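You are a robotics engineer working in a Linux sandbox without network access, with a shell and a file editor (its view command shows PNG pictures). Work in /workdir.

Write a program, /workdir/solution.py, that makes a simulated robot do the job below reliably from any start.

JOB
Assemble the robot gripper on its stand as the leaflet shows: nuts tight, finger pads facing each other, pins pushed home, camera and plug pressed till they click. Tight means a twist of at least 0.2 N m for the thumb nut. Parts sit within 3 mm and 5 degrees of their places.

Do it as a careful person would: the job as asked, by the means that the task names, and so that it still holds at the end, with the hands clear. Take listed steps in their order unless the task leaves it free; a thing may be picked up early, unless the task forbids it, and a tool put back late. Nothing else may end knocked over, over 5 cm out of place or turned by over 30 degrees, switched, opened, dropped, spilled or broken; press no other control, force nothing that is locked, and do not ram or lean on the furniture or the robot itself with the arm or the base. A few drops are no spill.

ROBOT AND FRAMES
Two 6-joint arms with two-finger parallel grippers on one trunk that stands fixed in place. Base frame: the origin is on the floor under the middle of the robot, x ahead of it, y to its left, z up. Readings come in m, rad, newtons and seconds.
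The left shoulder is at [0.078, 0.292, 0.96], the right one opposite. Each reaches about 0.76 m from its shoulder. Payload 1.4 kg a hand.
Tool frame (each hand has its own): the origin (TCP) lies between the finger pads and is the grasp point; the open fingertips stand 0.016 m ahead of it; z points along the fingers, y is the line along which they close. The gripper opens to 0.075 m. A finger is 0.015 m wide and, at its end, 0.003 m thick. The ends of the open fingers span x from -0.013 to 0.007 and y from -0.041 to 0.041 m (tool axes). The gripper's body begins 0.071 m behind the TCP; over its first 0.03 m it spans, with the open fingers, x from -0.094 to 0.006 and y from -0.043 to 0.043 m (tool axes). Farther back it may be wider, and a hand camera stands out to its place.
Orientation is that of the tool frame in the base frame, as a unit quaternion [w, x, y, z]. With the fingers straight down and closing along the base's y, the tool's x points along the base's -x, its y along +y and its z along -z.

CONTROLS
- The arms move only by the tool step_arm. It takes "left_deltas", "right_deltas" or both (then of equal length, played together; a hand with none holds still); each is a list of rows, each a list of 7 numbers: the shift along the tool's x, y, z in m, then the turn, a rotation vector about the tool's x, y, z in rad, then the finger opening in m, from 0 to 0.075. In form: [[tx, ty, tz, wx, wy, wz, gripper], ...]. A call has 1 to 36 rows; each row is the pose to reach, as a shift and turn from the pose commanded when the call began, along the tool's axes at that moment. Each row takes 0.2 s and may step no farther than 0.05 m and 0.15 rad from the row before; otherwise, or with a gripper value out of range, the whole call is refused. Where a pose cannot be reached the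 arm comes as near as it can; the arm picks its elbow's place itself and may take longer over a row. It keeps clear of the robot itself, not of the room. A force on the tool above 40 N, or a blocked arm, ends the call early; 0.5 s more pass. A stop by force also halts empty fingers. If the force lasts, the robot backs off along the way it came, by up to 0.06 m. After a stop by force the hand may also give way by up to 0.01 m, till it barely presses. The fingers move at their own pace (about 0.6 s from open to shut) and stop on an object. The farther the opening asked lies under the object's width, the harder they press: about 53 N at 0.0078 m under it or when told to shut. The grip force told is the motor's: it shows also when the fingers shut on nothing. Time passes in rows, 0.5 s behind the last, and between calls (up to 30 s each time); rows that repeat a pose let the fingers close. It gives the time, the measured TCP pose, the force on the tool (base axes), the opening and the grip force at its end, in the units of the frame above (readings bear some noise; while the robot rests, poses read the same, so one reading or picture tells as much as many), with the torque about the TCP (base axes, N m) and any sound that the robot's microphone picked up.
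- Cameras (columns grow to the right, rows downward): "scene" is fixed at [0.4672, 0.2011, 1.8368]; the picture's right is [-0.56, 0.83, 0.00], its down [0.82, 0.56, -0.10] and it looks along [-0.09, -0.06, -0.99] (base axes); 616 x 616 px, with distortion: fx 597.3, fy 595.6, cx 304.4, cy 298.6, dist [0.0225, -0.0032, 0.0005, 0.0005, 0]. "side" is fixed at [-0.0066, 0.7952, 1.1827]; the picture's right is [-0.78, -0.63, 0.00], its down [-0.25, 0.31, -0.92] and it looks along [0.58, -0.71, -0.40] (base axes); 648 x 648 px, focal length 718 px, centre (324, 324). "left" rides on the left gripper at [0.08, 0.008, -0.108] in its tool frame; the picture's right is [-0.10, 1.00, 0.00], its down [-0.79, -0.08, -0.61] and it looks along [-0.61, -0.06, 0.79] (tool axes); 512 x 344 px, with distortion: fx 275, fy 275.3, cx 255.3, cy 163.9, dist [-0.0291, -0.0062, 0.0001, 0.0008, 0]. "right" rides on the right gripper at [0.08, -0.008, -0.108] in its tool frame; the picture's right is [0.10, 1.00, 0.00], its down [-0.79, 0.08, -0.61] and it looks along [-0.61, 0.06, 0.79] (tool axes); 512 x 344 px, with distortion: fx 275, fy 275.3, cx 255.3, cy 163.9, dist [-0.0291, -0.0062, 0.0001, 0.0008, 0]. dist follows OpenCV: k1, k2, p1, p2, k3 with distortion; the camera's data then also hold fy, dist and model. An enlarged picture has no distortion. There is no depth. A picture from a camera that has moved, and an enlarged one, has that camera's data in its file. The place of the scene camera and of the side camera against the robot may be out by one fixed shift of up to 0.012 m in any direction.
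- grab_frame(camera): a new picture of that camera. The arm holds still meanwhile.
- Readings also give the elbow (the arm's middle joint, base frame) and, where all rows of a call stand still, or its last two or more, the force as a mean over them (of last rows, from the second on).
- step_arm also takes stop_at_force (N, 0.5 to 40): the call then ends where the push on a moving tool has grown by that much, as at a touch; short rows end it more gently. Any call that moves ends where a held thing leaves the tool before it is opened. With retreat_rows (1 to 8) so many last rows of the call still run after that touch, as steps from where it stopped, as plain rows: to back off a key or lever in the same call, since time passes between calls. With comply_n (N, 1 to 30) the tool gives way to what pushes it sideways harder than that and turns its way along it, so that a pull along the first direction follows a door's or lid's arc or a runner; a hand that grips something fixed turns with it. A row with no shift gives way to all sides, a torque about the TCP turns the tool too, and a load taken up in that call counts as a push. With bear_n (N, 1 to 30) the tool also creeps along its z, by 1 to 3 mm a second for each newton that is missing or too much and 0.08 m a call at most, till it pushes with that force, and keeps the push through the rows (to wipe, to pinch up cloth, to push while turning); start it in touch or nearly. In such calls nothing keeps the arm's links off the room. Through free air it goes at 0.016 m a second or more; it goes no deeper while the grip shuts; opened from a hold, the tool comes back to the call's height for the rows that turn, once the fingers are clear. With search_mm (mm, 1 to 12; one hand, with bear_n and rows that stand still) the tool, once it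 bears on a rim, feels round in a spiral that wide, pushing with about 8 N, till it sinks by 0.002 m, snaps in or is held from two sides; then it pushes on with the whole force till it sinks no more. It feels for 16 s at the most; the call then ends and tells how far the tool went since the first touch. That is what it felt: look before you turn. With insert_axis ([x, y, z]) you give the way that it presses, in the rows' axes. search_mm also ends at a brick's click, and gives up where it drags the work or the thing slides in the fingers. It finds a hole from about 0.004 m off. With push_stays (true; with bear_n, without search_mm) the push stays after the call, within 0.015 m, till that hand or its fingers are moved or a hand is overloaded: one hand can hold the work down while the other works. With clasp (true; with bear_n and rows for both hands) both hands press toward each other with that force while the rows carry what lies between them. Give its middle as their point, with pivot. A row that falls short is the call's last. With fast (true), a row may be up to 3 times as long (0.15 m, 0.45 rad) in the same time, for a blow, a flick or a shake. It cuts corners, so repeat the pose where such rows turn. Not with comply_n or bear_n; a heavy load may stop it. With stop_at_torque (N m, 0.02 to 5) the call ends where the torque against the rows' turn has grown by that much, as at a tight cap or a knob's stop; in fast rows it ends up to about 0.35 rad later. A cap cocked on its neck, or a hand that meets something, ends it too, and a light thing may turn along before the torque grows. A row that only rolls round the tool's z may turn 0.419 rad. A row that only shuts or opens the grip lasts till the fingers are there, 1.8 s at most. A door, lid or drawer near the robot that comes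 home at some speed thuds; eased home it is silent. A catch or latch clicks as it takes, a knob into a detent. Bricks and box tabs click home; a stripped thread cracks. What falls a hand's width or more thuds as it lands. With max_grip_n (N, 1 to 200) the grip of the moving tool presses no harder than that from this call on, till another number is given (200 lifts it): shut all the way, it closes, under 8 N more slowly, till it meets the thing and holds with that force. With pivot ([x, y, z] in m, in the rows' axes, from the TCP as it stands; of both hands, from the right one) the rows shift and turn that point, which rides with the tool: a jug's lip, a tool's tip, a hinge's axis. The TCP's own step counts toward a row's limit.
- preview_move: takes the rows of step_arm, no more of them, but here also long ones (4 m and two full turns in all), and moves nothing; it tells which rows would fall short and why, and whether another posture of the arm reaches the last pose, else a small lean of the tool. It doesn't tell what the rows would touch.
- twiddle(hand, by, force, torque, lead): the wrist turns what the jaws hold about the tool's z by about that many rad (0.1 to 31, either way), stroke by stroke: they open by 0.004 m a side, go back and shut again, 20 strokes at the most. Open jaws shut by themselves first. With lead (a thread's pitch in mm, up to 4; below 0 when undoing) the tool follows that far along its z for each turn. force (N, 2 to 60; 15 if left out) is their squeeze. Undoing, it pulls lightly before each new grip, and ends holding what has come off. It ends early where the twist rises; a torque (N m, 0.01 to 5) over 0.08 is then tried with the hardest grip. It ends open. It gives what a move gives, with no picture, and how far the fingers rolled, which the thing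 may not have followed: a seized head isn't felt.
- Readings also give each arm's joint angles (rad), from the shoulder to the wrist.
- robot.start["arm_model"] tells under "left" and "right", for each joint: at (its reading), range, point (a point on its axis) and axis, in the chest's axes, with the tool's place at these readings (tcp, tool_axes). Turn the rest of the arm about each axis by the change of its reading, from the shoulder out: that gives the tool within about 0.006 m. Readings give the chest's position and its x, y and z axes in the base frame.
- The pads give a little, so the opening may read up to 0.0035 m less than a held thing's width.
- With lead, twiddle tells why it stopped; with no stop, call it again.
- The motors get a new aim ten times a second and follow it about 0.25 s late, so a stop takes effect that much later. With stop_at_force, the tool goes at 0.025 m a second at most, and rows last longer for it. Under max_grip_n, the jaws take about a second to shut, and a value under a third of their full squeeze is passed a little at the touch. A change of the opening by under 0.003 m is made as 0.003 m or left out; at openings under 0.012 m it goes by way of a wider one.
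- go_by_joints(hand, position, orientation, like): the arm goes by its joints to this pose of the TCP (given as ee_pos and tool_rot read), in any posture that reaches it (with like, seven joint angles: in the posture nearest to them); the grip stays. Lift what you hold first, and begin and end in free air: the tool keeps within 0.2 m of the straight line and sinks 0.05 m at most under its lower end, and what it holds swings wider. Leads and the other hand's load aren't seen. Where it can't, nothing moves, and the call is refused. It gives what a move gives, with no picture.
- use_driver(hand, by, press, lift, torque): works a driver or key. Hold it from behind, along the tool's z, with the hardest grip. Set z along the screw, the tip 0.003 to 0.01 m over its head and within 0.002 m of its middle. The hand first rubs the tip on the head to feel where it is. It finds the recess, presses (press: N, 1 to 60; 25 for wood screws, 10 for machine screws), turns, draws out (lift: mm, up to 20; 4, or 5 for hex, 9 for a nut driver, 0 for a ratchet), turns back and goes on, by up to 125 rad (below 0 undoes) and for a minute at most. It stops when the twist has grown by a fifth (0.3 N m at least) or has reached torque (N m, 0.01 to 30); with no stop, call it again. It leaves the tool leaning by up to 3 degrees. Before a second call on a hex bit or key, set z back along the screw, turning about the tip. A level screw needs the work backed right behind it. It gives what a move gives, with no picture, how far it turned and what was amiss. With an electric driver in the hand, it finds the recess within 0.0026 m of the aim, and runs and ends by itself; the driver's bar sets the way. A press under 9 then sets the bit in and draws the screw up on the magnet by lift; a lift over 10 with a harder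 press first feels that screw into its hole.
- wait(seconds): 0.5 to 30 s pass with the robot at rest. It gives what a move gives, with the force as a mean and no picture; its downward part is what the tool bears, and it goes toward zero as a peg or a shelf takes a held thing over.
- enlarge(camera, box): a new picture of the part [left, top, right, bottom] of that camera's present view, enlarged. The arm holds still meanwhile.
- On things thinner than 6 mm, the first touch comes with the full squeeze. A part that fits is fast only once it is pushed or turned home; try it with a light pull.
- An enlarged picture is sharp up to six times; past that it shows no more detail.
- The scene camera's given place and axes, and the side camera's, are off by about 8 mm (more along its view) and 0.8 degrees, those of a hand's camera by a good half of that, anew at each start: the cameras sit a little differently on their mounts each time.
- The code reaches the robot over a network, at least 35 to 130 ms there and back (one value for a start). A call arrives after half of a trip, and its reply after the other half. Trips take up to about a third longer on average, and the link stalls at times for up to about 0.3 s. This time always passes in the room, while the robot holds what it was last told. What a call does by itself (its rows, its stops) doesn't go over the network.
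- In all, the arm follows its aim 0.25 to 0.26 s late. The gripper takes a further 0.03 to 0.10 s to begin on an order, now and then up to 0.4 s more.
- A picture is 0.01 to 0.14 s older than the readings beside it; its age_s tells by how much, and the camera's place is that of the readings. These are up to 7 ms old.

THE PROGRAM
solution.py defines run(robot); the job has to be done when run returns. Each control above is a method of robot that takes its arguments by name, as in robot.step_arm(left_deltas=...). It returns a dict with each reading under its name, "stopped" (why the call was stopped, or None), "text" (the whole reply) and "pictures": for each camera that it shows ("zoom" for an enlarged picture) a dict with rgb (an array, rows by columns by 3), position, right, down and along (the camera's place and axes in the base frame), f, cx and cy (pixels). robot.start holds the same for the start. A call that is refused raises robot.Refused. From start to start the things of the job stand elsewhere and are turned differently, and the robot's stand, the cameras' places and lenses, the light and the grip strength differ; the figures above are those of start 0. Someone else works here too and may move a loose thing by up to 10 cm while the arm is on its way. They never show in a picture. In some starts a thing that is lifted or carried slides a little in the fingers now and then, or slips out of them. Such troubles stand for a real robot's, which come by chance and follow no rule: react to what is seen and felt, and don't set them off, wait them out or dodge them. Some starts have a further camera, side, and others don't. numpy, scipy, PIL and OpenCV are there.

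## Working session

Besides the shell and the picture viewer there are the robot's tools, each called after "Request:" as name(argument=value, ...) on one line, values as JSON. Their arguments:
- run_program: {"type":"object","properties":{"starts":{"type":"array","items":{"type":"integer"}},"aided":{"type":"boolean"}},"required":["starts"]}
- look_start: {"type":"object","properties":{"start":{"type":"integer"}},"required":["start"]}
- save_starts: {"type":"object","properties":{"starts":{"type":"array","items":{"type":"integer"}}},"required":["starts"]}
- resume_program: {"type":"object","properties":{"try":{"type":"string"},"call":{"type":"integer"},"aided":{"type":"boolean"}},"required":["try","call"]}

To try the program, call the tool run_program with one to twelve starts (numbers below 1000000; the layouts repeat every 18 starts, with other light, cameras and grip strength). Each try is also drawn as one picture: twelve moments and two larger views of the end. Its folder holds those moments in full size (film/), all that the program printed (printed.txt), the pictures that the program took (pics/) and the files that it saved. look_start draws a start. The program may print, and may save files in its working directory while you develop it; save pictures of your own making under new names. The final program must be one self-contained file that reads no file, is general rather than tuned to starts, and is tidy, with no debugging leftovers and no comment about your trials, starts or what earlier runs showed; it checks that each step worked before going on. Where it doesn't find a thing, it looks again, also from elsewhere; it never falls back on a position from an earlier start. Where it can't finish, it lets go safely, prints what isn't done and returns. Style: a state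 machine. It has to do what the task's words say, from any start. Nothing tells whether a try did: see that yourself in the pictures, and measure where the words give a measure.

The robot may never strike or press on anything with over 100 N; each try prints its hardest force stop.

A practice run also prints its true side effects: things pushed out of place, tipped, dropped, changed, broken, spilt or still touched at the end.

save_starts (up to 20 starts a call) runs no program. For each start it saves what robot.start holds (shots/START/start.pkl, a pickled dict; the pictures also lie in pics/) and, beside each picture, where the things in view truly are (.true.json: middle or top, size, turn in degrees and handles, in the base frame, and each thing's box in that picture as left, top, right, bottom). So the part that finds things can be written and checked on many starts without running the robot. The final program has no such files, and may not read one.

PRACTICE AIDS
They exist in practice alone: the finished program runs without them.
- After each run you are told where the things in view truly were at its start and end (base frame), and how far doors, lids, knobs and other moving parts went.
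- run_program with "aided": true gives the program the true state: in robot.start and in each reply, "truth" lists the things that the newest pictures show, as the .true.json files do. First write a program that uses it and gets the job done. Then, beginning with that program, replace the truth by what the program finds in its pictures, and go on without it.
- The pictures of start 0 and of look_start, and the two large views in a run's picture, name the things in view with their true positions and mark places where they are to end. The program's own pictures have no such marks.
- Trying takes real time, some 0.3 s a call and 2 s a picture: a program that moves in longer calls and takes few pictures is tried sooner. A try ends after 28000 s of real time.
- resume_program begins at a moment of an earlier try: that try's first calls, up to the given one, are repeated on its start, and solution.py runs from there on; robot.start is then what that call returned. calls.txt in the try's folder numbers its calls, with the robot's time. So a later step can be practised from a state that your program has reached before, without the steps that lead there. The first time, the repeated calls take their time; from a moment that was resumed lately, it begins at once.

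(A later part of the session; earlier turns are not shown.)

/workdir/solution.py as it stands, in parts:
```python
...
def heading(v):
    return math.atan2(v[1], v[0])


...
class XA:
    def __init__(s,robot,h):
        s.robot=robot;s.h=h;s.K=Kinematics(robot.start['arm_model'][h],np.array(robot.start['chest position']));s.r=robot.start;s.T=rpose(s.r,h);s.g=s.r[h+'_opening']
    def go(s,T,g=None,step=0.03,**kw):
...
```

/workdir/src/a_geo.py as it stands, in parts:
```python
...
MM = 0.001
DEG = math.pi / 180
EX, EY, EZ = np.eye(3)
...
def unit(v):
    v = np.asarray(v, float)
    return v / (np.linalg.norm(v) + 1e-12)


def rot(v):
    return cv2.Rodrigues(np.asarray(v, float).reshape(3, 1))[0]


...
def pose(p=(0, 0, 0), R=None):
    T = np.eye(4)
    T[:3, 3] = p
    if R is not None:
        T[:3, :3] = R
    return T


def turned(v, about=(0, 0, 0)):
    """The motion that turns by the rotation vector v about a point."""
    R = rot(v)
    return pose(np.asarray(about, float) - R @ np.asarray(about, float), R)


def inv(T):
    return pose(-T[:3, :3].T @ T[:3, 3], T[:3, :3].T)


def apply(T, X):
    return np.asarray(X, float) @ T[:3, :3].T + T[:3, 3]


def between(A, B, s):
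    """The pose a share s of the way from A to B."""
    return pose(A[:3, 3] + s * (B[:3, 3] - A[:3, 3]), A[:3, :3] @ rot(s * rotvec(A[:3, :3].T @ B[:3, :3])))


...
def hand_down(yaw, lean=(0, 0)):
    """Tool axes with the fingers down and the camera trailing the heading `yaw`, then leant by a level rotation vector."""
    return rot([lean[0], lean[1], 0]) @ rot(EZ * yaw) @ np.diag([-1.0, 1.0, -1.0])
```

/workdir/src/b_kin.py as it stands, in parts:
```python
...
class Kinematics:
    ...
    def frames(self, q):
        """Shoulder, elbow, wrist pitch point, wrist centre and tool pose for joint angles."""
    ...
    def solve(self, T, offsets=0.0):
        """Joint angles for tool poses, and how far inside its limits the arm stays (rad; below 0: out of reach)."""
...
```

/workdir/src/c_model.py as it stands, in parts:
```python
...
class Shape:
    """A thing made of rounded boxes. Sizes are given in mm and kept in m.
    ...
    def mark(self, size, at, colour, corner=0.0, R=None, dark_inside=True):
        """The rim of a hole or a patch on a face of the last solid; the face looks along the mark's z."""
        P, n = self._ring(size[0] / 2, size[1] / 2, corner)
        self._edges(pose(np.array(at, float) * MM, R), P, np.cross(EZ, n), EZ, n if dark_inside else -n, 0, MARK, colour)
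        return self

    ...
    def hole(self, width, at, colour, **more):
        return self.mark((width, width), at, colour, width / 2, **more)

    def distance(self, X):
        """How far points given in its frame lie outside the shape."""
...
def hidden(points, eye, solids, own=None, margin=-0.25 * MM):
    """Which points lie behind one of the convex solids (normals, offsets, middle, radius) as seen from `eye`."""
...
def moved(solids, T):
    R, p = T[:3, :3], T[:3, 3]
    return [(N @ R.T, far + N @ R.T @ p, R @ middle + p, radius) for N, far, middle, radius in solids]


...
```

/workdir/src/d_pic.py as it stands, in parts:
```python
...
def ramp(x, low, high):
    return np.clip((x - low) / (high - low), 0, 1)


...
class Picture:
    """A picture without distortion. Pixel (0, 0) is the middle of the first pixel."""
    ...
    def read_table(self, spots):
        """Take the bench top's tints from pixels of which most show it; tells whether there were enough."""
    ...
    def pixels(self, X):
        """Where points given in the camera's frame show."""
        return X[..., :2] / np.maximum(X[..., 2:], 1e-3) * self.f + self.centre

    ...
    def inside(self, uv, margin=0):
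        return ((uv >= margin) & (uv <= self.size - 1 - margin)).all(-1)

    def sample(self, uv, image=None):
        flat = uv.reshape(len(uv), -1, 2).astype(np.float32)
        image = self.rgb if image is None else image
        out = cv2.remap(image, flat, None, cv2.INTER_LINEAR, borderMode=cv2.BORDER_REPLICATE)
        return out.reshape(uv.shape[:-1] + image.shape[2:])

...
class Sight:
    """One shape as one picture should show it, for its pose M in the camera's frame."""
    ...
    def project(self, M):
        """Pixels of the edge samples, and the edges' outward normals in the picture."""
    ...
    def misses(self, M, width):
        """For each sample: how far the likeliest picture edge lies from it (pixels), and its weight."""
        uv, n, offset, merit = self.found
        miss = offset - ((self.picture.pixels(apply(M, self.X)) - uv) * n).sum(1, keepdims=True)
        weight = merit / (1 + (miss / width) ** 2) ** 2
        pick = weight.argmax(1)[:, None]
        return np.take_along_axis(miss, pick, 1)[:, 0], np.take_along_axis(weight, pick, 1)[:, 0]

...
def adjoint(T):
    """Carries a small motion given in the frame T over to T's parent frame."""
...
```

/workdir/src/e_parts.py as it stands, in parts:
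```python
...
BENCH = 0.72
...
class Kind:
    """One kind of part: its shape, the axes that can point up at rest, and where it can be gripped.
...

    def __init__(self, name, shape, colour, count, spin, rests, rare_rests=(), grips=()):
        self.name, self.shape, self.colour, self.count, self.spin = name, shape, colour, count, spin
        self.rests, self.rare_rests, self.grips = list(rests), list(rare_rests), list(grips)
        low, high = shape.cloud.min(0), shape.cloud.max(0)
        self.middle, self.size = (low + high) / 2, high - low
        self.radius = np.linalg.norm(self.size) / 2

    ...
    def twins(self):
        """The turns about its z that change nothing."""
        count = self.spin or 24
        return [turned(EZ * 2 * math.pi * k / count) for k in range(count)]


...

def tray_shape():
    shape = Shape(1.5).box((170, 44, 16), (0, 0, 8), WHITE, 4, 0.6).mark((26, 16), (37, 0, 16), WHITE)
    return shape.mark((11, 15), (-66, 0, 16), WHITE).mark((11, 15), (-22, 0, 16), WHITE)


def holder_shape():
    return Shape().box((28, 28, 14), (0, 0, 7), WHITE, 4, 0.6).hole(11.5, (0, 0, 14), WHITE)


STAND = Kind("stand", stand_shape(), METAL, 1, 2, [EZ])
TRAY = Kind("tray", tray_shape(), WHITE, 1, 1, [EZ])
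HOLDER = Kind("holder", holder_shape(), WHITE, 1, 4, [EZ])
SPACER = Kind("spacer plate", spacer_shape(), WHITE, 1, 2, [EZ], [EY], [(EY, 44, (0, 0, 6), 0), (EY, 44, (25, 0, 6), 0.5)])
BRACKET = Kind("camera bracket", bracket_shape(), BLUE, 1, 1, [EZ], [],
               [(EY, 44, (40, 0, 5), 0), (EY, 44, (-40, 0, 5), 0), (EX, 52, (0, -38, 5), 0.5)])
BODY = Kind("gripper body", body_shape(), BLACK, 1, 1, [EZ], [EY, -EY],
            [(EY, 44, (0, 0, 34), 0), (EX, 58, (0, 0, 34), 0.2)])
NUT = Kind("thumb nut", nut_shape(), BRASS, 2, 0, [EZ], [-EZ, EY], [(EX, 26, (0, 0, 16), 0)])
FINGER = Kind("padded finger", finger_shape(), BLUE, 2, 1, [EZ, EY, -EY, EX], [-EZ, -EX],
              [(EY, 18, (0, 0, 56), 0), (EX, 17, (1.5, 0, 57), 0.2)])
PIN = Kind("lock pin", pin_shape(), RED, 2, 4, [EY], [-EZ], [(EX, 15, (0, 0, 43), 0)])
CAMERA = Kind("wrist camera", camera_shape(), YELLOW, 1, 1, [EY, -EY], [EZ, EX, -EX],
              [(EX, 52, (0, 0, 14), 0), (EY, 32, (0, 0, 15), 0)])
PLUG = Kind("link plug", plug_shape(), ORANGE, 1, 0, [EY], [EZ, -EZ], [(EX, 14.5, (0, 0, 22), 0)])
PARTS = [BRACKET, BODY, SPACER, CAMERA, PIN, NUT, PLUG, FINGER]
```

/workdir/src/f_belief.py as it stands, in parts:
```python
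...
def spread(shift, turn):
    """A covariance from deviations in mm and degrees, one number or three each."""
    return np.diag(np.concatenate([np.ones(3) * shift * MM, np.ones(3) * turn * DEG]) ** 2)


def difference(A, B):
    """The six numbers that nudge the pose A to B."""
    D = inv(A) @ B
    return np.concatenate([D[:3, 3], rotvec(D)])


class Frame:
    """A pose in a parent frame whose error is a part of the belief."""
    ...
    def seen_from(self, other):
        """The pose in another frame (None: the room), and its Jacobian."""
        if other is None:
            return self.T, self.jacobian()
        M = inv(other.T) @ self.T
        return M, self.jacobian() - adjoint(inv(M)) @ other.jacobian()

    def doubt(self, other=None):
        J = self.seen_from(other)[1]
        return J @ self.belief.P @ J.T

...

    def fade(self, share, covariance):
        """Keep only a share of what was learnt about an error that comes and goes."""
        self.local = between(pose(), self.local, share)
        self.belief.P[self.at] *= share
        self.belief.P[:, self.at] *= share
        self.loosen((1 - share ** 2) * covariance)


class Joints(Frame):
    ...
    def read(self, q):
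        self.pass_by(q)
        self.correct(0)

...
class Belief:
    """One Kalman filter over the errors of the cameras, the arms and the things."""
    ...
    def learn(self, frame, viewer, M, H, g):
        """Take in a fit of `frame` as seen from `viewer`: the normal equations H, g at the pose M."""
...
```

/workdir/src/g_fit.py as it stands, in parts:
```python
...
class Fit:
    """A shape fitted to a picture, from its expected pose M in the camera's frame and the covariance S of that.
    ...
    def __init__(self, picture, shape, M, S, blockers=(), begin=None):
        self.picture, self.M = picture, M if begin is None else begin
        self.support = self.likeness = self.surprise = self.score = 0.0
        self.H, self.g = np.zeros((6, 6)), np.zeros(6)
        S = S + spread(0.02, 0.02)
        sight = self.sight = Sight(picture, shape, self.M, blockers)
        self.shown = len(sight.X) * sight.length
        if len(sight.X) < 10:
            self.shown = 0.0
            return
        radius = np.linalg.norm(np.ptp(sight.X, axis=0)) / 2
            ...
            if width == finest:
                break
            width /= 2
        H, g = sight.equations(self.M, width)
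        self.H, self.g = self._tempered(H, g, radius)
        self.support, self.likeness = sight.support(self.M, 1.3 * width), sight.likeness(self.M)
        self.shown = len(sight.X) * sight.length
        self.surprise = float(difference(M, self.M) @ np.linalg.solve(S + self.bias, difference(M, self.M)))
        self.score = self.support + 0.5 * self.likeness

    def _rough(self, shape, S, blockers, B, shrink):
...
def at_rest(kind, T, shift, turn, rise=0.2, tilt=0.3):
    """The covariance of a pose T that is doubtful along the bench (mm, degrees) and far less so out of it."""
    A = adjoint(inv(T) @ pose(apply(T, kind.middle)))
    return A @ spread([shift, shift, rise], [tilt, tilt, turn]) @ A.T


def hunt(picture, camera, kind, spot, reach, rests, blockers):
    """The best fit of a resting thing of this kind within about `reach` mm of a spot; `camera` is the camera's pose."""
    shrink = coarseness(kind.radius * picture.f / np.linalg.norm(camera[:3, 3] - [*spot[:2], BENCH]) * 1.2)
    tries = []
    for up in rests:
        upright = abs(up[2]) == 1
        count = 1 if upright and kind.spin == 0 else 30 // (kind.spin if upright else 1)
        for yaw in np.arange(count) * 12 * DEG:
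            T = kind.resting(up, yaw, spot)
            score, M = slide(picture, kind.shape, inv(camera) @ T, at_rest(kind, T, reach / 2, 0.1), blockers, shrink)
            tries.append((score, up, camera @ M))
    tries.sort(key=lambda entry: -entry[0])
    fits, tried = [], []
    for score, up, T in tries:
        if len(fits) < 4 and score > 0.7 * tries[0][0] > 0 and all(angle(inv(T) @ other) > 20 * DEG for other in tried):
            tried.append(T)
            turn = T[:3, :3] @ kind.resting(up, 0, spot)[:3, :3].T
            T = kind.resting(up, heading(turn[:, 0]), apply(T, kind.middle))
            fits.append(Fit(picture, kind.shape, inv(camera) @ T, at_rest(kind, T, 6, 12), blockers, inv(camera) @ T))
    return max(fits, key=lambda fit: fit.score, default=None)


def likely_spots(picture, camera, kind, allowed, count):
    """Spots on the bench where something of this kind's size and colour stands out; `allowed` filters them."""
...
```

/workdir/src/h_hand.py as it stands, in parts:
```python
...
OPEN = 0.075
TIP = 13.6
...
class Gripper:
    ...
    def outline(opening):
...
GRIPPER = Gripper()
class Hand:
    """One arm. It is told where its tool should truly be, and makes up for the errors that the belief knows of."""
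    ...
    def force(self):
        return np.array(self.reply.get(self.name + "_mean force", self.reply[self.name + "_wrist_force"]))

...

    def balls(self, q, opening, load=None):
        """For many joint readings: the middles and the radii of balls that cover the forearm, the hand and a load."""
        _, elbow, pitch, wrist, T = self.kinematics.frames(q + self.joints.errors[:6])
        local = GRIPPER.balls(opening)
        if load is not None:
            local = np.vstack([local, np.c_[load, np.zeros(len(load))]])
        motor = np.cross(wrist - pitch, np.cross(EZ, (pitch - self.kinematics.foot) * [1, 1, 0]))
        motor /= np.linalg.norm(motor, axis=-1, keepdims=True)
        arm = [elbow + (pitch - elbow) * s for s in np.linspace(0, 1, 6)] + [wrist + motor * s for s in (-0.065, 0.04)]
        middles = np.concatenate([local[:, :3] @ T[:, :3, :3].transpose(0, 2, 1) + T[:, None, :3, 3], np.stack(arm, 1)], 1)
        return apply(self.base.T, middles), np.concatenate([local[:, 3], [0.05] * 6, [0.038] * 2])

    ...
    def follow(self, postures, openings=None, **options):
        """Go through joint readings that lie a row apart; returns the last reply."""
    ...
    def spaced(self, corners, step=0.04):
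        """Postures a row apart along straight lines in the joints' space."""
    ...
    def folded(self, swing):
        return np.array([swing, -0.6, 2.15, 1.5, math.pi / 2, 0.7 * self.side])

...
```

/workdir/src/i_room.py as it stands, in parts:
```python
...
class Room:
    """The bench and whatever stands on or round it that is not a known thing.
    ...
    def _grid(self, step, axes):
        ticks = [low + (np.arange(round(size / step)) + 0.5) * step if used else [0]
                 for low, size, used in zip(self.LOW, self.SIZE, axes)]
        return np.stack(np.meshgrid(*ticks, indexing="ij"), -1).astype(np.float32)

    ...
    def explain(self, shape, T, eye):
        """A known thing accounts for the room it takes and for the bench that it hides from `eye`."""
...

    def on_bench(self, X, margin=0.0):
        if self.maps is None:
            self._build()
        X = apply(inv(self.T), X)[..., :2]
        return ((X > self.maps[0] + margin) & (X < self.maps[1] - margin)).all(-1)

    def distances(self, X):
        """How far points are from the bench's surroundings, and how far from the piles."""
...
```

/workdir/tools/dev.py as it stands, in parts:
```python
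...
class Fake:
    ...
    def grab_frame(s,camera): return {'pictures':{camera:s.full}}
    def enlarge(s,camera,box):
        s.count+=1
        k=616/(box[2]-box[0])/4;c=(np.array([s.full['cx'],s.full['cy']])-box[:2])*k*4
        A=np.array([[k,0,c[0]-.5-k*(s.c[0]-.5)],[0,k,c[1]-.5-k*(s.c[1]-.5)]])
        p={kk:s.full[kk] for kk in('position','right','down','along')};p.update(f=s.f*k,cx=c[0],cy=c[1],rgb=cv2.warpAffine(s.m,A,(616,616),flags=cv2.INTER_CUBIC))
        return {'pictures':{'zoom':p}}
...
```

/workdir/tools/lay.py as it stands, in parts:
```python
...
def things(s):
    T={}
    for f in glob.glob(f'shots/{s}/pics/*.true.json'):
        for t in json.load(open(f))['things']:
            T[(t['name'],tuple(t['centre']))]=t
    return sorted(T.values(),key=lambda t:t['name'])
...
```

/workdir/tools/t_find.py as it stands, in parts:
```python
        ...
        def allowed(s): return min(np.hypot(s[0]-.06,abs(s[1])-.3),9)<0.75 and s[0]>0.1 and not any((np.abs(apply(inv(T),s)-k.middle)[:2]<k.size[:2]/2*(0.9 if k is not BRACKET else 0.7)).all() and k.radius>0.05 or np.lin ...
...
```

View /workdir/v/a.png

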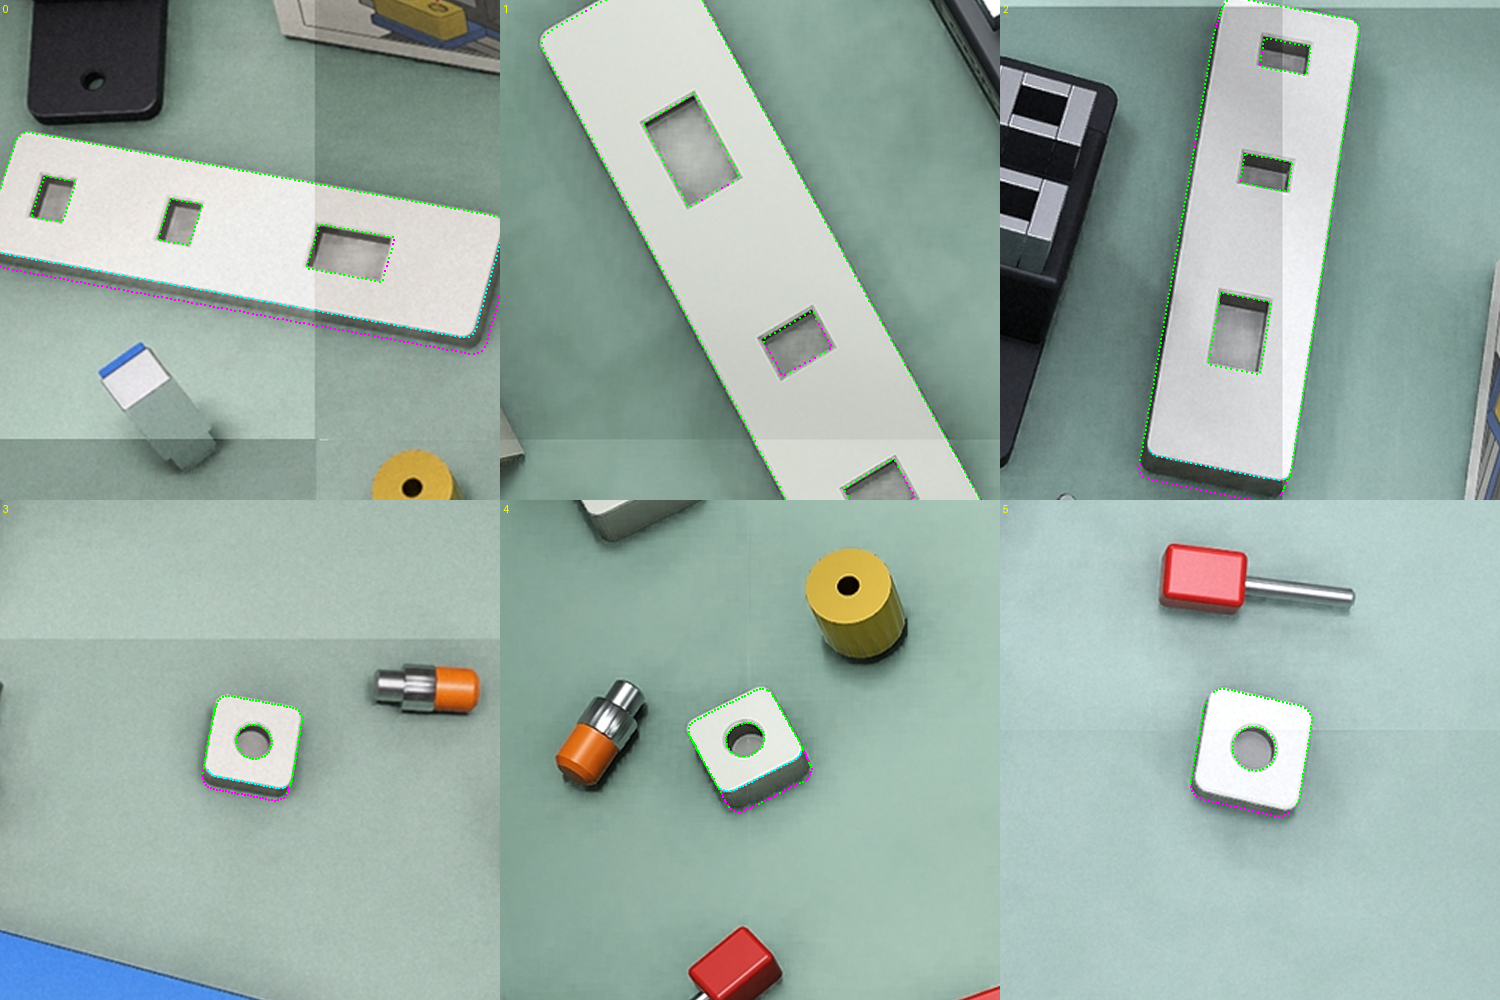

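```bash
cd /workdir; python3 - <<'E'
s=open('/workdir/src/e_parts.py').read()
a=s.index('def tray_shape');b=s.index('STAND = Kind')
s=s[:a]+'''def tray_shape():
    shape = Shape(1.5).box((170, 44, 12), (0, 0, 6), WHITE, 4, 0.6).mark((26, 16), (36, 0, 12), WHITE)
    return shape.mark((11.5, 15.5), (-66, 0, 12), WHITE).mark((11.5, 15.5), (-22, 0, 12), WHITE)


def holder_shape():
    return Shape().box((28, 28, 12), (0, 0, 6), WHITE, 4, 0.6).hole(11.5, (0, 0, 12), WHITE)


'''+s[b:]
s=s.replace('PARTS = [BRACKET, BODY, SPACER, CAMERA, PIN, NUT, PLUG, FINGER]\n','LOOKALIKES = [[BRACKET], [BODY], [TRAY, SPACER], [CAMERA], [PIN], [HOLDER, NUT], [PLUG], [FINGER]]\n')
open('/workdir/src/e_parts.py','w').write(s)
E
cat > src/j_world.py <<'E'


# ---------------------------------------------------------------- seeing and keeping clear

class Thing(Frame):
    """A part or a fixture. `trust` adds up how well the pictures bore it out."""

    def __init__(self, belief, kind, T, covariance):
        super().__init__(belief, None, T, covariance)
        self.kind, self.shape = kind, kind.shape
        self.fitted, self.trust, self.label = False, 0.0, 0.0

    @property
    def middle(self):
        return apply(self.T, self.kind.middle)


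class Eye:
    """A camera. It keeps its pictures until an arm moves."""

    def __init__(self, robot, name, frame, hand=None):
        self.robot, self.name, self.frame, self.hand = robot, name, frame, hand
        self.lens = Picture(robot.start["pictures"][name])
        self.table = self.lens.table
        self.kept, self.kept_at = [], None

    def box_round(self, uv):
        """The part of the view to enlarge so as to show some pixels; None if that is about the whole."""
        size = self.lens.size
        low, high = uv.min(0).clip(0, size), uv.max(0).clip(0, size)
        share = max(((high - low + 12) / size).max(), 1 / 6)
        if share > 0.8:
            return None
        low = ((low + high - share * size) / 2).clip(0, size * (1 - share))
        return [int(v) for v in (*low, *np.minimum(low + share * size + 1, size))]

    def shoot(self, box):
        reply = self.robot.enlarge(camera=self.name, box=box) if box else self.robot.grab_frame(camera=self.name)
        picture = Picture(reply["pictures"]["zoom" if box else self.name])
        if self.hand:
            self.hand.read(picture.told @ inv(self.hand.mount))
        self.kept.append(picture)
        return picture


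class World:
    """What the robot knows, and its ways to learn more."""

    def __init__(self, robot):
        self.belief = Belief()
        self.hands = [Hand(robot, name, self.belief) for name in ("left", "right")]
        self.eyes = {hand: Eye(robot, hand.name, hand.camera, hand) for hand in self.hands}
        told = Picture(robot.start["pictures"]["scene"]).told
        self.scene = Eye(robot, "scene", Frame(self.belief, None, told, spread([9, 9, 15], 0.8)))
        self.things, self.stand, self.room = [], None, None

    def blockers(self, eye, but=None):
        """The solids that may hide something from an eye, in its frame."""
        into = inv(eye.frame.T)
        solids = [solid for thing in self.things if thing is not but for solid in moved(thing.shape.solids, into @ thing.T)]
        if eye.hand:
            return solids + moved(GRIPPER.solids(eye.hand.opening)[3:], into @ eye.hand.tool.T)
        return solids + [solid for hand in self.hands for solid in moved(hand.solids(), into)]

    def picture(self, eye, X=None, margin=0.0):
        """A picture of the whole view, or one enlarged round the points X with a margin (m)."""
        moves = sum(hand.moves for hand in self.hands)
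        if eye.kept_at != moves:
            eye.kept, eye.kept_at = [], moves
        box, C = None, eye.lens.ray(np.array([(0, 0), eye.lens.size - 1]))
        if X is not None:
            C = apply(inv(eye.frame.T), X)
            C = np.vstack([C + margin * np.array([1, 1, 0]), C - margin * np.array([1, 1, 0])])
            C = C[C[:, 2] > 0.02]
            uv = eye.lens.pixels(C)
            if not eye.lens.inside(uv).any():
                return None
            box, C = eye.box_round(uv), C[eye.lens.inside(uv)]
        wanted = eye.lens.f * (eye.lens.size[0] / (box[2] - box[0]) if box else 1)
        for picture in eye.kept:
            if picture.f > 0.7 * wanted and picture.inside(picture.pixels(C), -1).all():
                return picture
        picture = eye.shoot(box)
        self._tint(eye, picture)
        return picture

    def _tint(self, eye, picture):
        """Read the bench top's tints where it should show."""
        camera = eye.frame.T
        uv = np.stack(np.meshgrid(*[np.linspace(5, n - 6, 26) for n in picture.size]), -1).reshape(-1, 2)
        rays = picture.ray(uv)
        X = rays * (BENCH - camera[2, 3]) / np.minimum(rays @ camera[2, :3], -0.05)[:, None]
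        spots = apply(camera, X)
        bare = self.room.seen_bare(spots) if self.room else np.linalg.norm(spots[:, :2] - [0.45, 0], axis=1) < 0.35
        picture.table = eye.table
        picture.read_table(uv[bare][~hidden(X[bare], np.zeros(3), self.blockers(eye), None, 3 * MM)])
        eye.table = picture.table

    def fit(self, eye, frame, shape, blockers):
        """Fit a shape where it is believed to be, in a picture enlarged to suit."""
        margin = 3 * math.sqrt(np.linalg.eigvalsh(frame.doubt(eye.frame)[:3, :3])[-1]) + 3 * MM
        picture = self.picture(eye, apply(frame.T, shape.rows[::5, :3]), margin)
        if picture is None:
            return None
        return Fit(picture, shape, frame.seen_from(eye.frame)[0], frame.doubt(eye.frame), blockers)

    def watch(self, eye, thing):
        """Look at a thing and learn from it. Returns how well it showed (0 to 1), or None if it can't show there."""
        blockers = self.blockers(eye, thing)
        M = thing.seen_from(eye.frame)[0]
        sight = Sight(eye.lens, thing.shape, M, blockers, 0.5)
        if len(sight.X) * sight.length < 0.8 * thing.kind.radius:
            return None
        fit = self.fit(eye, thing, thing.shape, blockers)
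        if fit is None or not fit.shown:
            return None
        merit = fit.merit if fit.surprise < 30 else 0.0
        if merit > 0.35:
            self.belief.learn(thing, eye.frame, fit.M, fit.H, fit.g)
            if thing.kind is BODY and not thing.fitted:
                self._read_label(thing, fit)
        thing.trust += merit - 0.4
        return merit

    def _read_label(self, body, fit):
        """Only its label tells the body's front from its back."""
        spots = np.stack(np.meshgrid(np.linspace(-20, 20, 9), [-22.3], np.linspace(18, 35, 5)), -1).reshape(-1, 3)
        frame = np.array([(x, -22.3, z) for x in np.linspace(-22, 22, 9) for z in (12, 40)])
        for side in (1, -1):
            inner, outer = spots * [1, side, 1] * MM, frame * [1, side, 1] * MM
            facing = -side * unit(fit.sight.eye - inner.mean(0))[1]
            X = np.vstack([inner, outer])
            uv = fit.picture.pixels(apply(fit.M, X))
            shows = fit.picture.inside(uv) & ~hidden(X, fit.sight.eye, fit.sight.blockers, None, 0.0)
            if facing > 0.15 and shows[:len(inner)].mean() > 0.4 and shows[len(inner):].mean() > 0.3:
                light = np.where(shows, fit.picture.sample(uv[:, None]).mean((1, 2)), np.nan) + 5
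                contrast = np.nanpercentile(light[:len(inner)], 70) / np.nanmedian(light[len(inner):])
                body.label += side * facing * float(np.clip(math.log(contrast / 1.4) / 0.3, -1, 1))
        if body.label < 0:
            body.label = -body.label
            body.shift_by(turned(EZ * math.pi))

    def watch_jaws(self, hand):
        """The jaws' outline tells how the camera sits on the hand."""
        fit = self.fit(self.eyes[hand], hand.tool, GRIPPER.outline(hand.opening), [])
        if fit.support > 0.4 and fit.surprise < 30:
            self.belief.learn(hand.tool, hand.camera, fit.M, fit.H, fit.g)
        return fit.support

    def candidates(self, eye, kinds, count, allowed, rare=False):
        """Resting things of some kinds that an eye sees and that are not known yet: (merit, kind, pose), best first."""
        whole, camera, found = self.picture(eye), eye.frame.T, []
        blockers = self.blockers(eye)

        def new(spot):
            return (allowed(spot) and not hidden(apply(inv(camera), spot[None]), np.zeros(3), blockers, None, 0.0)[0]
                    and min(np.linalg.norm((spot - hand.kinematics.foot)[:2]) for hand in self.hands) < 0.78)

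        for kind in kinds:
            reach = max(0.6 * kind.radius, 0.015)
            for spot in likely_spots(whole, camera, kind, new, count):
                picture = self.picture(eye, spot[None], 1.2 * kind.radius + reach)
                fit = picture and hunt(picture, camera, kind, spot, reach / MM, kind.rests + kind.rare_rests * rare, blockers)
                if fit and fit.merit > 0.3 and fit.shown > 2 * kind.radius:
                    found.append((fit.merit, kind, camera @ fit.M))
        found.sort(key=lambda entry: -entry[0])
        best = []
        for merit, kind, T in found:
            if not any(overlap(kind, T, other, U) for _, other, U in best + [(0, t.kind, t.T) for t in self.things]):
                best.append((merit, kind, T))
        return best

    def add(self, eye, kind, T):
        thing = Thing(self.belief, kind, T, at_rest(kind, T, 4, 4, 0.4, 0.5))
        thing.ride_on_error_of(eye.frame)
        self.things.append(thing)
        self.watch(eye, thing)
        return thing

    def clearance(self, X, radii, but=None):
        """For rows of balls: each row's least distance to hard things, to piles and to the bench top."""
        flat = X.reshape(-1, 3)
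        hard, piles = self.room.distances(flat)
        low, high = flat.min(0) - 0.09, flat.max(0) + 0.09
        reach = np.broadcast_to(radii, X.shape[:-1]).ravel() + 0.03
        for thing in self.things:
            middle, radius = thing.middle, thing.kind.radius
            if thing is not but and (middle + radius > low).all() and (middle - radius < high).all():
                near = np.flatnonzero(((flat - middle) ** 2).sum(1) < (radius + reach) ** 2)
                hard[near] = np.minimum(hard[near], thing.shape.distance(apply(inv(thing.T), flat[near])))
        return [(d.reshape(X.shape[:-1]) - radii).min(-1) for d in (hard, piles, flat[:, 2] - BENCH)]


def overlap(kind, T, other, U):
    """Whether two things would take up the same room."""
    if kind.radius > other.radius:
        kind, T, other, U = other, U, kind, T
    X = apply(inv(U) @ T, kind.middle + 0.7 * (kind.shape.cloud - kind.middle))
    return (other.shape.distance(X) < 0).mean() > 0.1
E
python3 - <<'E'
def sub(f,a,b):
    s=open(f).read(); assert a in s,(f,a); open(f,'w').write(s.replace(a,b,1))
sub('/workdir/src/f_belief.py','''    def fade(self''','''    def shift_by(self, D):
        """Move by D in its own frame, taking the doubt along."""
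        A, P = adjoint(inv(D)), self.belief.P
        self.local = self.local @ D
        P[self.at] = A @ P[self.at]
        P[:, self.at] = P[:, self.at] @ A.T

    def fade(self''')
sub('/workdir/src/j_world.py','''        thing = Thing(self.belief, kind, T, at_rest(kind, T, 4, 4, 0.4, 0.5))
        thing.ride_on_error_of(eye.frame)
''','''        thing = Thing(self.belief, kind, T, at_rest(kind, T, 15, 5, 0.4, 0.5))
''')
sub('/workdir/src/i_room.py','''    def on_bench(self''','''    def seen_bare(self, X):
        at = (apply(inv(self.T), X) - self.LOW)[:, :2].T / self.CELL - 0.5
        return ndimage.map_coordinates(self.floor, at, order=0)

    def on_bench(self''')
sub('/workdir/src/g_fit.py','self.surprise = self.score = 0.0','self.surprise = self.merit = 0.0')
sub('/workdir/src/g_fit.py','        self.score = self.support + 0.5 * self.likeness\n','        self.merit = self.support * (0.4 + 0.6 * self.likeness)\n')
sub('/workdir/src/g_fit.py','key=lambda fit: fit.score,','key=lambda fit: fit.merit,')
E
cat > src/k_plan.py <<'E'


# ---------------------------------------------------------------- planning

GAP = 3.5 * MM


def shifted(way, T):
    return pose(way) @ T


def crowding(clearances, wanted):
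    """What it costs to come as near as that to hard things and to piles."""
    hard, piles = clearances[:2]
    return (2 * ramp(hard, wanted, 0) ** 2 + 30 * ramp(hard, 1.5 * MM, -2 * MM) ** 2 + np.where(hard < -2 * MM, 1e3, 0)
            + 2 * ramp(piles, wanted, 0) ** 2 + 12 * ramp(piles, 0, -0.01))


def strain(room):
    """What it costs to come as near as that to the arm's limits."""
    return np.where(room > 0.04, 1.2 * ramp(room, 0.25, 0.04) ** 2, 1e3)


def route(world, hand, goal, opening):
    """The corners of a clear way through the joints' space to some joint readings, and its cost."""
    load = hand.held and apply(hand.held.local, hand.held.shape.cloud[::2])

    def leg(a, b):
        if (key := (a.tobytes(), b.tobytes())) not in legs:
            postures = hand.spaced([a, b], 0.015)
            hard, piles, top = world.clearance(*hand.balls(postures, opening, load), hand.held)
            legs[key] = 6 * (crowding((np.minimum(hard, top), piles), 0.03) * 0.015).sum() + 0.015 * len(postures)
        return legs[key]

    def ways_out(q):
        fold = np.array([q[0], *hand.folded(0)[1:5], q[5]])
        lifted, room = hand.kinematics.solve(shifted(EZ * 0.04, hand.kinematics.frames(q)[-1]))
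        ways = [[]] + [[q + s * (fold - q)] for s in (0.25, 0.5, 1)]
        return ways + [[lifted] + way for way in ways[:3]] * bool(room > 0.02)

    legs, best = {}, (np.inf, None)
    paths = [[hand.q, *out, *back[::-1], goal] for out in ways_out(hand.q) for back in ways_out(goal)]
    tips = [hand.kinematics.frames(np.array(path))[-1][:, :3, 3] for path in paths]
    lengths = [np.linalg.norm(np.diff(tip, axis=0), axis=1).sum() for tip in tips]
    for k in np.argsort(lengths):
        cost = 0.0
        for a, b in zip(paths[k], paths[k][1:]):
            cost += leg(a, b) if max(cost, lengths[k]) < best[0] else np.inf
        best = min(best, (cost, paths[k]), key=lambda entry: entry[0])
    return best[1], best[0]


def view_posture(world, hand, target, distance, azimuth=None):
    """Joint readings from which the hand's camera has a point in view, if so wished looking along an azimuth."""
    aim = rot(EY * -20 * DEG) @ EZ
    R = np.array([hand_down(yaw * DEG) @ rot(EY * tilt * DEG) for yaw in range(-180, 180, 15) for tilt in range(-30, 25, 10)])
    scales = np.repeat([1, 1.2, 1.45, 1.75], len(R))
    T = np.tile(np.eye(4), (len(scales), 1, 1))
    T[:, :3, :3] = np.tile(R, (4, 1, 1))
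    sight = T[:, :3, :3] @ aim
    T[:, :3, 3] = target - sight * distance * scales[:, None] - T[:, :3, :3] @ hand.mount[:3, 3]
    q, room = hand.reach(T)
    cost = strain(room - 0.06) + 3 * (scales - 1) + 2 * (sight[:, 2] + 0.8) ** 2 + 0.1 * np.abs(q - hand.q).sum(1)
    if azimuth is not None:
        cost += 3 * np.linalg.norm(sight[:, :2] - 0.6 * rot(EZ * azimuth)[:2, 0], axis=1)
    order = np.argsort(cost)[:80]
    hard, piles, top = world.clearance(*hand.balls(q[order], OPEN))
    cost = cost[order] + 3 * crowding((np.minimum(hard - 0.02, top - 0.05), piles), 0.04)
    return q[order[cost.argmin()]] if cost.min() < 20 else None


class Grasps:
    """All ways to hold a kind of part: the tool's pose in its frame, the width, the way to draw back, a cost."""

    def __init__(self, kind):
        rows = []
        for axis, width, middle, dislike in kind.grips:
            snug = GRIPPER.balls(width * MM + 2 * MM)
            for y in (axis, -axis):
                for turn in np.arange(36) * 10 * DEG:
                    z = rot(y * turn) @ -EZ
                    for depth in (3.5, 5, 7, 10, 13):
                        G = pose(np.array(middle) * MM, np.stack([np.cross(y, z), y, z], 1)) @ pose(
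                            np.array([-1, 0, depth - TIP]) * MM)
                        if (kind.shape.distance(apply(G, snug[:, :3])) - 1.5 * snug[:, 3]).min() > 0.3 * MM:
                            cloud = apply(inv(G), kind.shape.cloud)
                            back = (TIP + 14) * MM - cloud[np.abs(cloud[:, 0]) < 0.03, 2].min()
                            rows.append((G, width * MM, min(back, 0.06), dislike + 1.2 * ramp(depth, 11, 3) ** 2))
        self.pose, self.width, self.back, self.cost = (np.array(column) for column in zip(*rows))
        self.lowest = [apply(G, GRIPPER.balls(w + 2 * GAP)[:, :3]) for G, w in zip(self.pose, self.width)]
        self.lowest, self.radii = np.array(self.lowest, np.float32), GRIPPER.balls(OPEN)[:, 3]


class Place:
    """Where a part may be taken or left: poses that come to the same, the way out, and turns to make there."""

    def __init__(self, poses, out, turns=(), cost=0.0):
        self.poses, self.out, self.turns, self.cost = poses, out, turns, cost

    def tool_poses(self, T, G, back):
        """The tool at the place, on the way out with the part, drawn back without it, and turned."""
        at, drawn = T @ G, np.array(G)
        drawn[..., :3, 3] -= G[..., :3, 2] * np.asarray(back)[..., None]
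        return np.stack([at, shifted(self.out, at), T @ drawn] + [T @ turned(EZ * a) @ G for a in self.turns], -3)


class Plan:
    """The cheapest way to bring a resting part to a place: which hand takes it how, and where it goes next.

    Where no grasp suits both ends, the part is set down once or twice on the way and taken anew.
    """

    def __init__(self, world, thing, goal, banned=()):
        self.world, self.thing = world, thing
        self.grasps = thing.kind.grasps = thing.kind.grasps or Grasps(thing.kind)
        self.places, self.entries, self.cost, self.checked = [], [], np.zeros(0), np.zeros(0, bool)
        self._add([Place([thing.T @ twin for twin in thing.kind.twins()], EZ * 0.035), goal], banned)
        self.total, chain = self._search()
        if self.total > 7:
            self._add(self._rests())
            self.total, chain = self._search()
        if chain:
            (_, hand, grasp, self.start), (place, _, _, self.end) = self.entries[chain[0]], self.entries[chain[1]]
            self.hand, self.place, self.final = world.hands[hand], self.places[place], place == 1
            self.grasp, self.width, self.back = self.grasps.pose[grasp], self.grasps.width[grasp], self.grasps.back[grasp]

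    def _add(self, places, banned=()):
        grasps, costs = self.grasps, [self.cost]
        for place in places:
            for T in place.poses:
                down = -grasps.pose[:, :3, 2] @ T[2, :3]
                ids = np.flatnonzero((down > -0.1) & (np.abs(grasps.pose[:, :3, 1] @ T[2, :3]) < 0.75))
                top = (grasps.lowest[ids] @ T[2, :3].astype(np.float32) - grasps.radii).min(1) + T[2, 3] - BENCH
                ids, top = ids[top > 0.4 * MM], top[top > 0.4 * MM]
                if not len(ids):
                    continue
                poses = place.tool_poses(T, grasps.pose[ids], grasps.back[ids])
                base = (place.cost + grasps.cost[ids] / 2 + 0.6 * ramp(top, 3 * MM, 0) ** 2 + 0.8 * (1 - down[ids])
                        + 6 * (grasps.pose[ids, :3, 1] @ T[2, :3]) ** 2)
                for k, hand in enumerate(self.world.hands):
                    cost = base + strain(hand.reach(poses)[1].min(1))
                    for other, tool in banned if not self.places else ():
                        cost += 3 * (other is hand) * (np.abs(poses[:, 0, :3, :3] - tool[:3, :3]).max((1, 2)) < 0.3)
                    self.entries += [(len(self.places), k, g, T) for g in ids[cost < 100]]
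                    costs.append(cost[cost < 100])
            self.places.append(place)
        self.cost = np.concatenate(costs)
        self.checked = np.concatenate([self.checked, np.zeros(len(self.cost) - len(self.checked), bool)])

    def _rests(self):
        """Free places on the bench to set the part down in."""
        world, kind = self.world, self.thing.kind
        spots = np.stack(np.meshgrid(np.arange(0.2, 0.62, 0.015), np.arange(-0.5, 0.5, 0.015), [BENCH + 0.01]), -1)
        spots = spots.reshape(-1, 3)
        spots = spots[world.room.on_bench(spots, 0.02 + 0.3 * kind.radius)]
        free = np.minimum(*world.clearance(spots[:, None] + EZ * [[0], [0.03]], 0.0, self.thing, 0.08)[:2])
        away = np.array([np.linalg.norm((spots - hand.kinematics.foot)[:, :2], axis=1) for hand in world.hands])
        worth = free.clip(None, 0.07) - 0.3 * (away.min(0) - 0.42).clip(0) - 0.1 * (away.max(0) - 0.45).clip(0)
        places = []
        for _ in range(8):
            spot = spots[worth.argmax()]
            worth[np.linalg.norm(spots - spot, axis=1) < 0.06] = -1
            for up in kind.set_downs:
                upright = abs(up[2]) == 1
                for yaw in np.arange(1 if upright and not kind.spin else 12 // (kind.spin if upright else 1)) * 30 * DEG:
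                    T = kind.resting(up, yaw, spot)
                    places.append(Place([T @ twin for twin in kind.twins()], EZ * 0.035, cost=2.0))
        return places

    def _search(self):
        """Find the cheapest chain of entries, checking for room only those that promise to be part of it."""
        if not self.entries:
            return np.inf, None
        place, hand, grasp = np.array([entry[:3] for entry in self.entries]).T
        hold = hand * len(self.grasps.pose) + grasp
        for _ in range(400):
            resting, rounds = np.where(np.arange(len(self.places)) == 0, 0, np.inf), []
            for _ in range(3 if len(self.places) > 2 else 1):
                taken, held = resting[place] + self.cost, np.full(2 * len(self.grasps.pose), np.inf)
                np.minimum.at(held, hold, taken)
                left, resting = held[hold] + self.cost, np.full(len(self.places), np.inf)
                np.minimum.at(resting, place, left)
                rounds.append((resting[1], taken, left))
            last = int(np.argmin([entry[0] for entry in rounds]))
            if rounds[last][0] > 60:
                break
            chain, at = [], 1
            for _, taken, left in rounds[last::-1]:
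                leave = np.where(place == at, left, np.inf).argmin()
                take = np.where(hold == hold[leave], taken, np.inf).argmin()
                chain, at = [take, leave] + chain, place[take]
            if self.checked[chain].all():
                return rounds[last][0], chain
            for k, entry in enumerate(chain):
                if not self.checked[entry]:
                    rivals = np.flatnonzero((place == place[entry]) & ~self.checked)
                    rivals = rivals[np.argsort(rounds[k // 2][2][rivals] if k % 2 else self.cost[rivals])[:8]]
                    self._check(np.union1d(rivals, entry))
        return np.inf, None

    def _check(self, ids):
        balls = []
        for k in ids:
            place, hand, grasp, T = self.entries[k]
            hand = self.world.hands[hand]
            poses = self.places[place].tool_poses(T, self.grasps.pose[grasp], self.grasps.back[grasp])
            poses = np.concatenate([poses, [between(poses[0], other, 0.4) for other in poses[1:]]])
            balls.append(hand.balls(hand.reach(poses)[0], self.grasps.width[grasp] + 2 * GAP, at=poses))
            if place > 1:
                spot = apply(T, self.thing.shape.cloud)
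                self.cost[k] += crowding(self.world.clearance(spot[None], 6 * MM, self.thing), 0.01)[0]
                self.cost[k] += 1e3 * (not self.world.room.on_bench(spot, 0.005).all())
        clear = self.world.clearance(np.concatenate([X for X, _ in balls]), balls[0][1], self.thing)
        self.cost[ids] += crowding([d.reshape(len(ids), -1).min(1) for d in clear], 0.009)
        self.checked[ids] = True
E
python3 - <<'E'
def sub(f,a,b):
    s=open(f).read(); assert a in s,(f,a); open(f,'w').write(s.replace(a,b,1))
sub('/workdir/src/j_world.py','def clearance(self, X, radii, but=None):','def clearance(self, X, radii, but=None, within=0.03):')
sub('/workdir/src/j_world.py','.ravel() + 0.03','.ravel() + within')
sub('/workdir/src/h_hand.py','def balls(self, q, opening, load=None):','def balls(self, q, opening, load=None, at=None):')
sub('/workdir/src/h_hand.py','''        _, elbow, pitch, wrist, T = self.kinematics.frames(q + self.joints.errors[:6])
''','''        _, elbow, pitch, wrist, T = self.kinematics.frames(q + self.joints.errors[:6])
        T = T if at is None else inv(self.base.T) @ at
''')
sub('/workdir/src/e_parts.py','rare_rests=(), grips=()):','rare_rests=(), grips=(), set_downs=()):')
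sub('/workdir/src/e_parts.py','''        low, high = shape.cloud''','''        self.set_downs, self.grasps = list(set_downs or rests), None
        low, high = shape.cloud''')
sub('/workdir/src/e_parts.py','''(EX, 17, (1.5, 0, 57), 0.2)])''','''(EX, 17, (1.5, 0, 57), 0.2)], [EZ, EY, -EY])''')
sub('/workdir/src/e_parts.py','''(EY, 44, (25, 0, 6), 0.5)])''','''(EY, 44, (25, 0, 6), 0.5)])''')
E
```

```text
(no output)
```

```bash
cd /workdir; cat > src/m_job.py <<'E'


# ---------------------------------------------------------------- the job

class Job:
    def __init__(self, robot):
        self.robot, self.world = robot, World(robot)
        self.hand = None

    def park(self, hand):
        folded = hand.folded(hand.q[0])
        corners = route(self.world, hand, folded, hand.asked)[0] if self.world.room else [hand.q, folded]
        hand.follow(hand.spaced(corners + [hand.parking]))

    def use(self, hand, toward):
        """Only one hand is over the bench at a time."""
        if self.hand is not hand:
            if self.hand:
                self.park(self.hand)
            self.hand = hand
            hand.follow(hand.spaced([hand.q, hand.folded(toward[0])]))

    def travel(self, hand, q, opening=None):
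        self.use(hand, q)
        corners, cost = route(self.world, hand, q, hand.asked)
        return hand.follow(hand.spaced(corners), opening)

    def search(self, eye):
        """Look for the things that are still missing."""
        world = self.world
        for kinds in LOOKALIKES:
            missing = {kind: kind.count - sum(thing.kind is kind for thing in world.things) for kind in kinds}
            if max(missing.values()) > 0:
                for merit, kind, T in world.candidates(eye, kinds, 6 + 3 * sum(missing.values()),
                                                       lambda spot: world.room.on_bench(spot, -0.02)):
                    if missing[kind] > 0:
                        missing[kind] -= 1
                        thing = world.add(eye, kind, T)
                        world.room.explain(thing.shape, thing.T, eye.frame.T[:3, 3])

    def survey(self):
        world = self.world
        for hand in world.hands:
            self.park(hand)
        _, _, T = world.candidates(world.scene, [STAND], 9, lambda spot: spot[0] > 0.25)[0]
        T = STAND.resting(EZ, heading(T[:3, 0]) + math.pi * (T[0, 1] < 0), apply(T, STAND.middle))
        world.stand = Thing(world.belief, STAND, T, spread(0.05, 0.05))
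        world.things.append(world.stand)
        world.watch(world.scene, world.stand)
        world.room = Room(T, world.picture(world.scene), world.scene.frame.T)
        self.search(world.scene)
        for hand in world.hands:
            eye, ahead = world.eyes[hand], heading(T[:3, 1])
            for along, turn in ((0, -15), (-0.05, -70), (0.17, 35)):
                q = view_posture(world, hand, apply(T, [-hand.side * along, 0, 0.02]), 0.36, ahead + hand.side * turn * DEG)
                self.travel(hand, q)
                world.watch_jaws(hand)
                for thing in world.things:
                    world.watch(eye, thing)
                world.room.see(world.picture(eye), eye.frame.T)
        self.park(self.hand)
        self.hand = None
E
cat > src/z_dev.py <<'E'


# ================================================================ DEV
import os, pickle, time, sys, traceback
np.set_printoptions(precision=3, suppress=True, linewidth=200)
LOG = open("log.txt", "w", buffering=1)
def log(*a): print(f"[{DEV['calls']}|{time.time()-DEV['t0']:.0f}]", *a, file=LOG)
DEV = {'calls': 0, 't0': time.time(), 'n': 0}
class Counting:
    def __init__(s, robot): s._r = robot
    def __getattr__(s, k):
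        v = getattr(s._r, k)
        if k in ('start', 'Refused'): return v
        def call(**kw):
            r = v(**kw); DEV['calls'] += 1
            if k not in ('enlarge', 'grab_frame'):
                h = 'left' if 'left_deltas' in kw or kw.get('hand') == 'left' else 'right'
                rows = kw.get(h + '_deltas')
                o = {a: b for a, b in kw.items() if not a.endswith('_deltas')}
                extra = [l for l in r['text'].split('\n') if not l.startswith(('left_', 'right_', 'time', 'chest'))]
                log('  ', k, h, len(rows or ()), np.array(rows[-1]) * [1e3, 1e3, 1e3, 57.3, 57.3, 57.3, 1e3] if rows else '', o or '', 'F', r.get(h + '_mean force', r[h + '_wrist_force']), 'M', r[h + '_wrist_torque'], 'o', r[h + '_opening'], r[h + '_grasp_force'], 'STOP ' + str(r['stopped']) if r['stopped'] else '', ' '.join(extra)[:300])
            return r
        return call
def _shared():
    d = {}
    for k, v in globals().items():
        if isinstance(v, Kind): d[k] = v; d[k + '.shape'] = v.shape
        elif isinstance(v, type) and v.__module__ == Kind.__module__: d[k] = v
    return d
def save_state(job, name):
    ids = {id(v): k for k, v in _shared().items()}; ids[id(job.robot)] = 'robot'
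    class P(pickle.Pickler):
        def persistent_id(s, o): return ids.get(id(o))
    w = job.world; room = w.room
    for e in [w.scene, *w.eyes.values()]: e.kept = []
    keep = room and (room.cells, room.voxels, room.maps)
    if room: room.cells = room.voxels = room.maps = None
    with open(f"ck_{DEV['calls']}_{name}.pkl", 'wb') as f: P(f).dump((DEV['calls'], job))
    if room: room.cells, room.voxels, room.maps = keep
def load_state(path, robot):
    d = _shared(); d['robot'] = robot
    class U(pickle.Unpickler):
        def persistent_load(s, k): return d[k]
    DEV['calls'], job = U(open(path, 'rb')).load()
    room = job.world.room
    if room: room.cells = room._grid(room.CELL, [1, 1, 0])[:, :, 0]; room.voxels = room._grid(room.VOXEL, [1, 1, 1])
    return job
def overlay(fit, name):
    pic, s = fit.picture, fit.sight
    im = (255 * (pic.raw / 255.) ** 0.8).astype(np.uint8)
    if len(s.X) and s.found is not None:
        for p, w, k in zip(s.project(fit.M)[0], s.misses(fit.M, 1.5)[1], s.kind):
            x, y = np.round(p).astype(int)
            if 0 <= x < im.shape[1] and 0 <= y < im.shape[0]: im[y:y + 2, x:x + 2] = ((0, 255, 0) if k != CREASE else (0, 255, 255)) if w > 0.3 else (255, 0, 255)
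    os.makedirs('ov', exist_ok=True); DEV['n'] += 1
    cv2.imwrite(f"ov/{DEV['n']:04d}_{DEV['calls']}_{name}.jpg", im[..., ::-1], [cv2.IMWRITE_JPEG_QUALITY, 92])
_fit = World.fit
def fit_logged(s, eye, frame, shape, blockers):
    M0 = frame.seen_from(eye.frame)[0]; sd = np.sqrt(np.diag(frame.doubt(eye.frame)))
    f = _fit(s, eye, frame, shape, blockers)
    name = frame.kind.name.split()[-1] + str(s.things.index(frame) if frame in s.things else '') if hasattr(frame, 'kind') else 'jaws'
    if f is not None:
        overlay(f, eye.name + '_' + name); d = difference(M0, f.M)
        log(f"  fit#{DEV['n']} {eye.name} {name} sup {f.support:.2f} like {f.likeness:.2f} shown {f.shown*1e3:.0f} sur {f.surprise:.0f} z{f.picture.f/eye.lens.f:.1f} d", (d * [1e3, 1e3, 1e3, 57.3, 57.3, 57.3]).round(1), f"sd {np.linalg.norm(sd[:3])*1e3:.1f} {np.linalg.norm(sd[3:])*57.3:.1f}")
    return f
World.fit = fit_logged
_cand = World.candidates
def cand_logged(s, eye, kinds, *a, **k):
    out = _cand(s, eye, kinds, *a, **k)
    log('cand', eye.name, ' | '.join(f"{kd.name.split()[-1]} {m:.2f} {apply(T, kd.middle)[:2]}" for m, kd, T in out[:6]))
    return out
World.candidates = cand_logged
def report(job):
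    for t in job.world.things: log(t.kind.name, t.middle, f"yaw {heading(t.T[:3,0])/DEG:.1f} up", t.T[2, :3].round(2), f"trust {t.trust:.2f} label {t.label:.2f}")
    for h in job.world.hands: log(h.name, 'off', h.joints.errors[:6] / DEG, 'tool', difference(pose(), h.tool.local)[:3] / MM, 'cam', difference(h.mount, h.camera.local)[:3] / MM)
def run(robot):
    robot = Counting(robot)
    try:
        exec(open('/workdir/exp.py').read(), {**globals(), 'robot': robot})
    except Exception:
        traceback.print_exc(file=LOG); print(traceback.format_exc()[-600:])
E
cat > tools/build.sh <<'E'
#!/bin/bash
cd /workdir
if [ "$1" = final ]; then cat src/[a-y]_*.py > solution.py; else cat src/[a-z]_*.py > solution.py; fi
python3 -m py_compile solution.py && wc -l solution.py
E
chmod +x tools/build.sh; cat > exp.py <<'E'
job=Job(robot);job.survey();report(job);save_state(job,'survey')
E
tools/build.sh
```

```text
1837 solution.py
```

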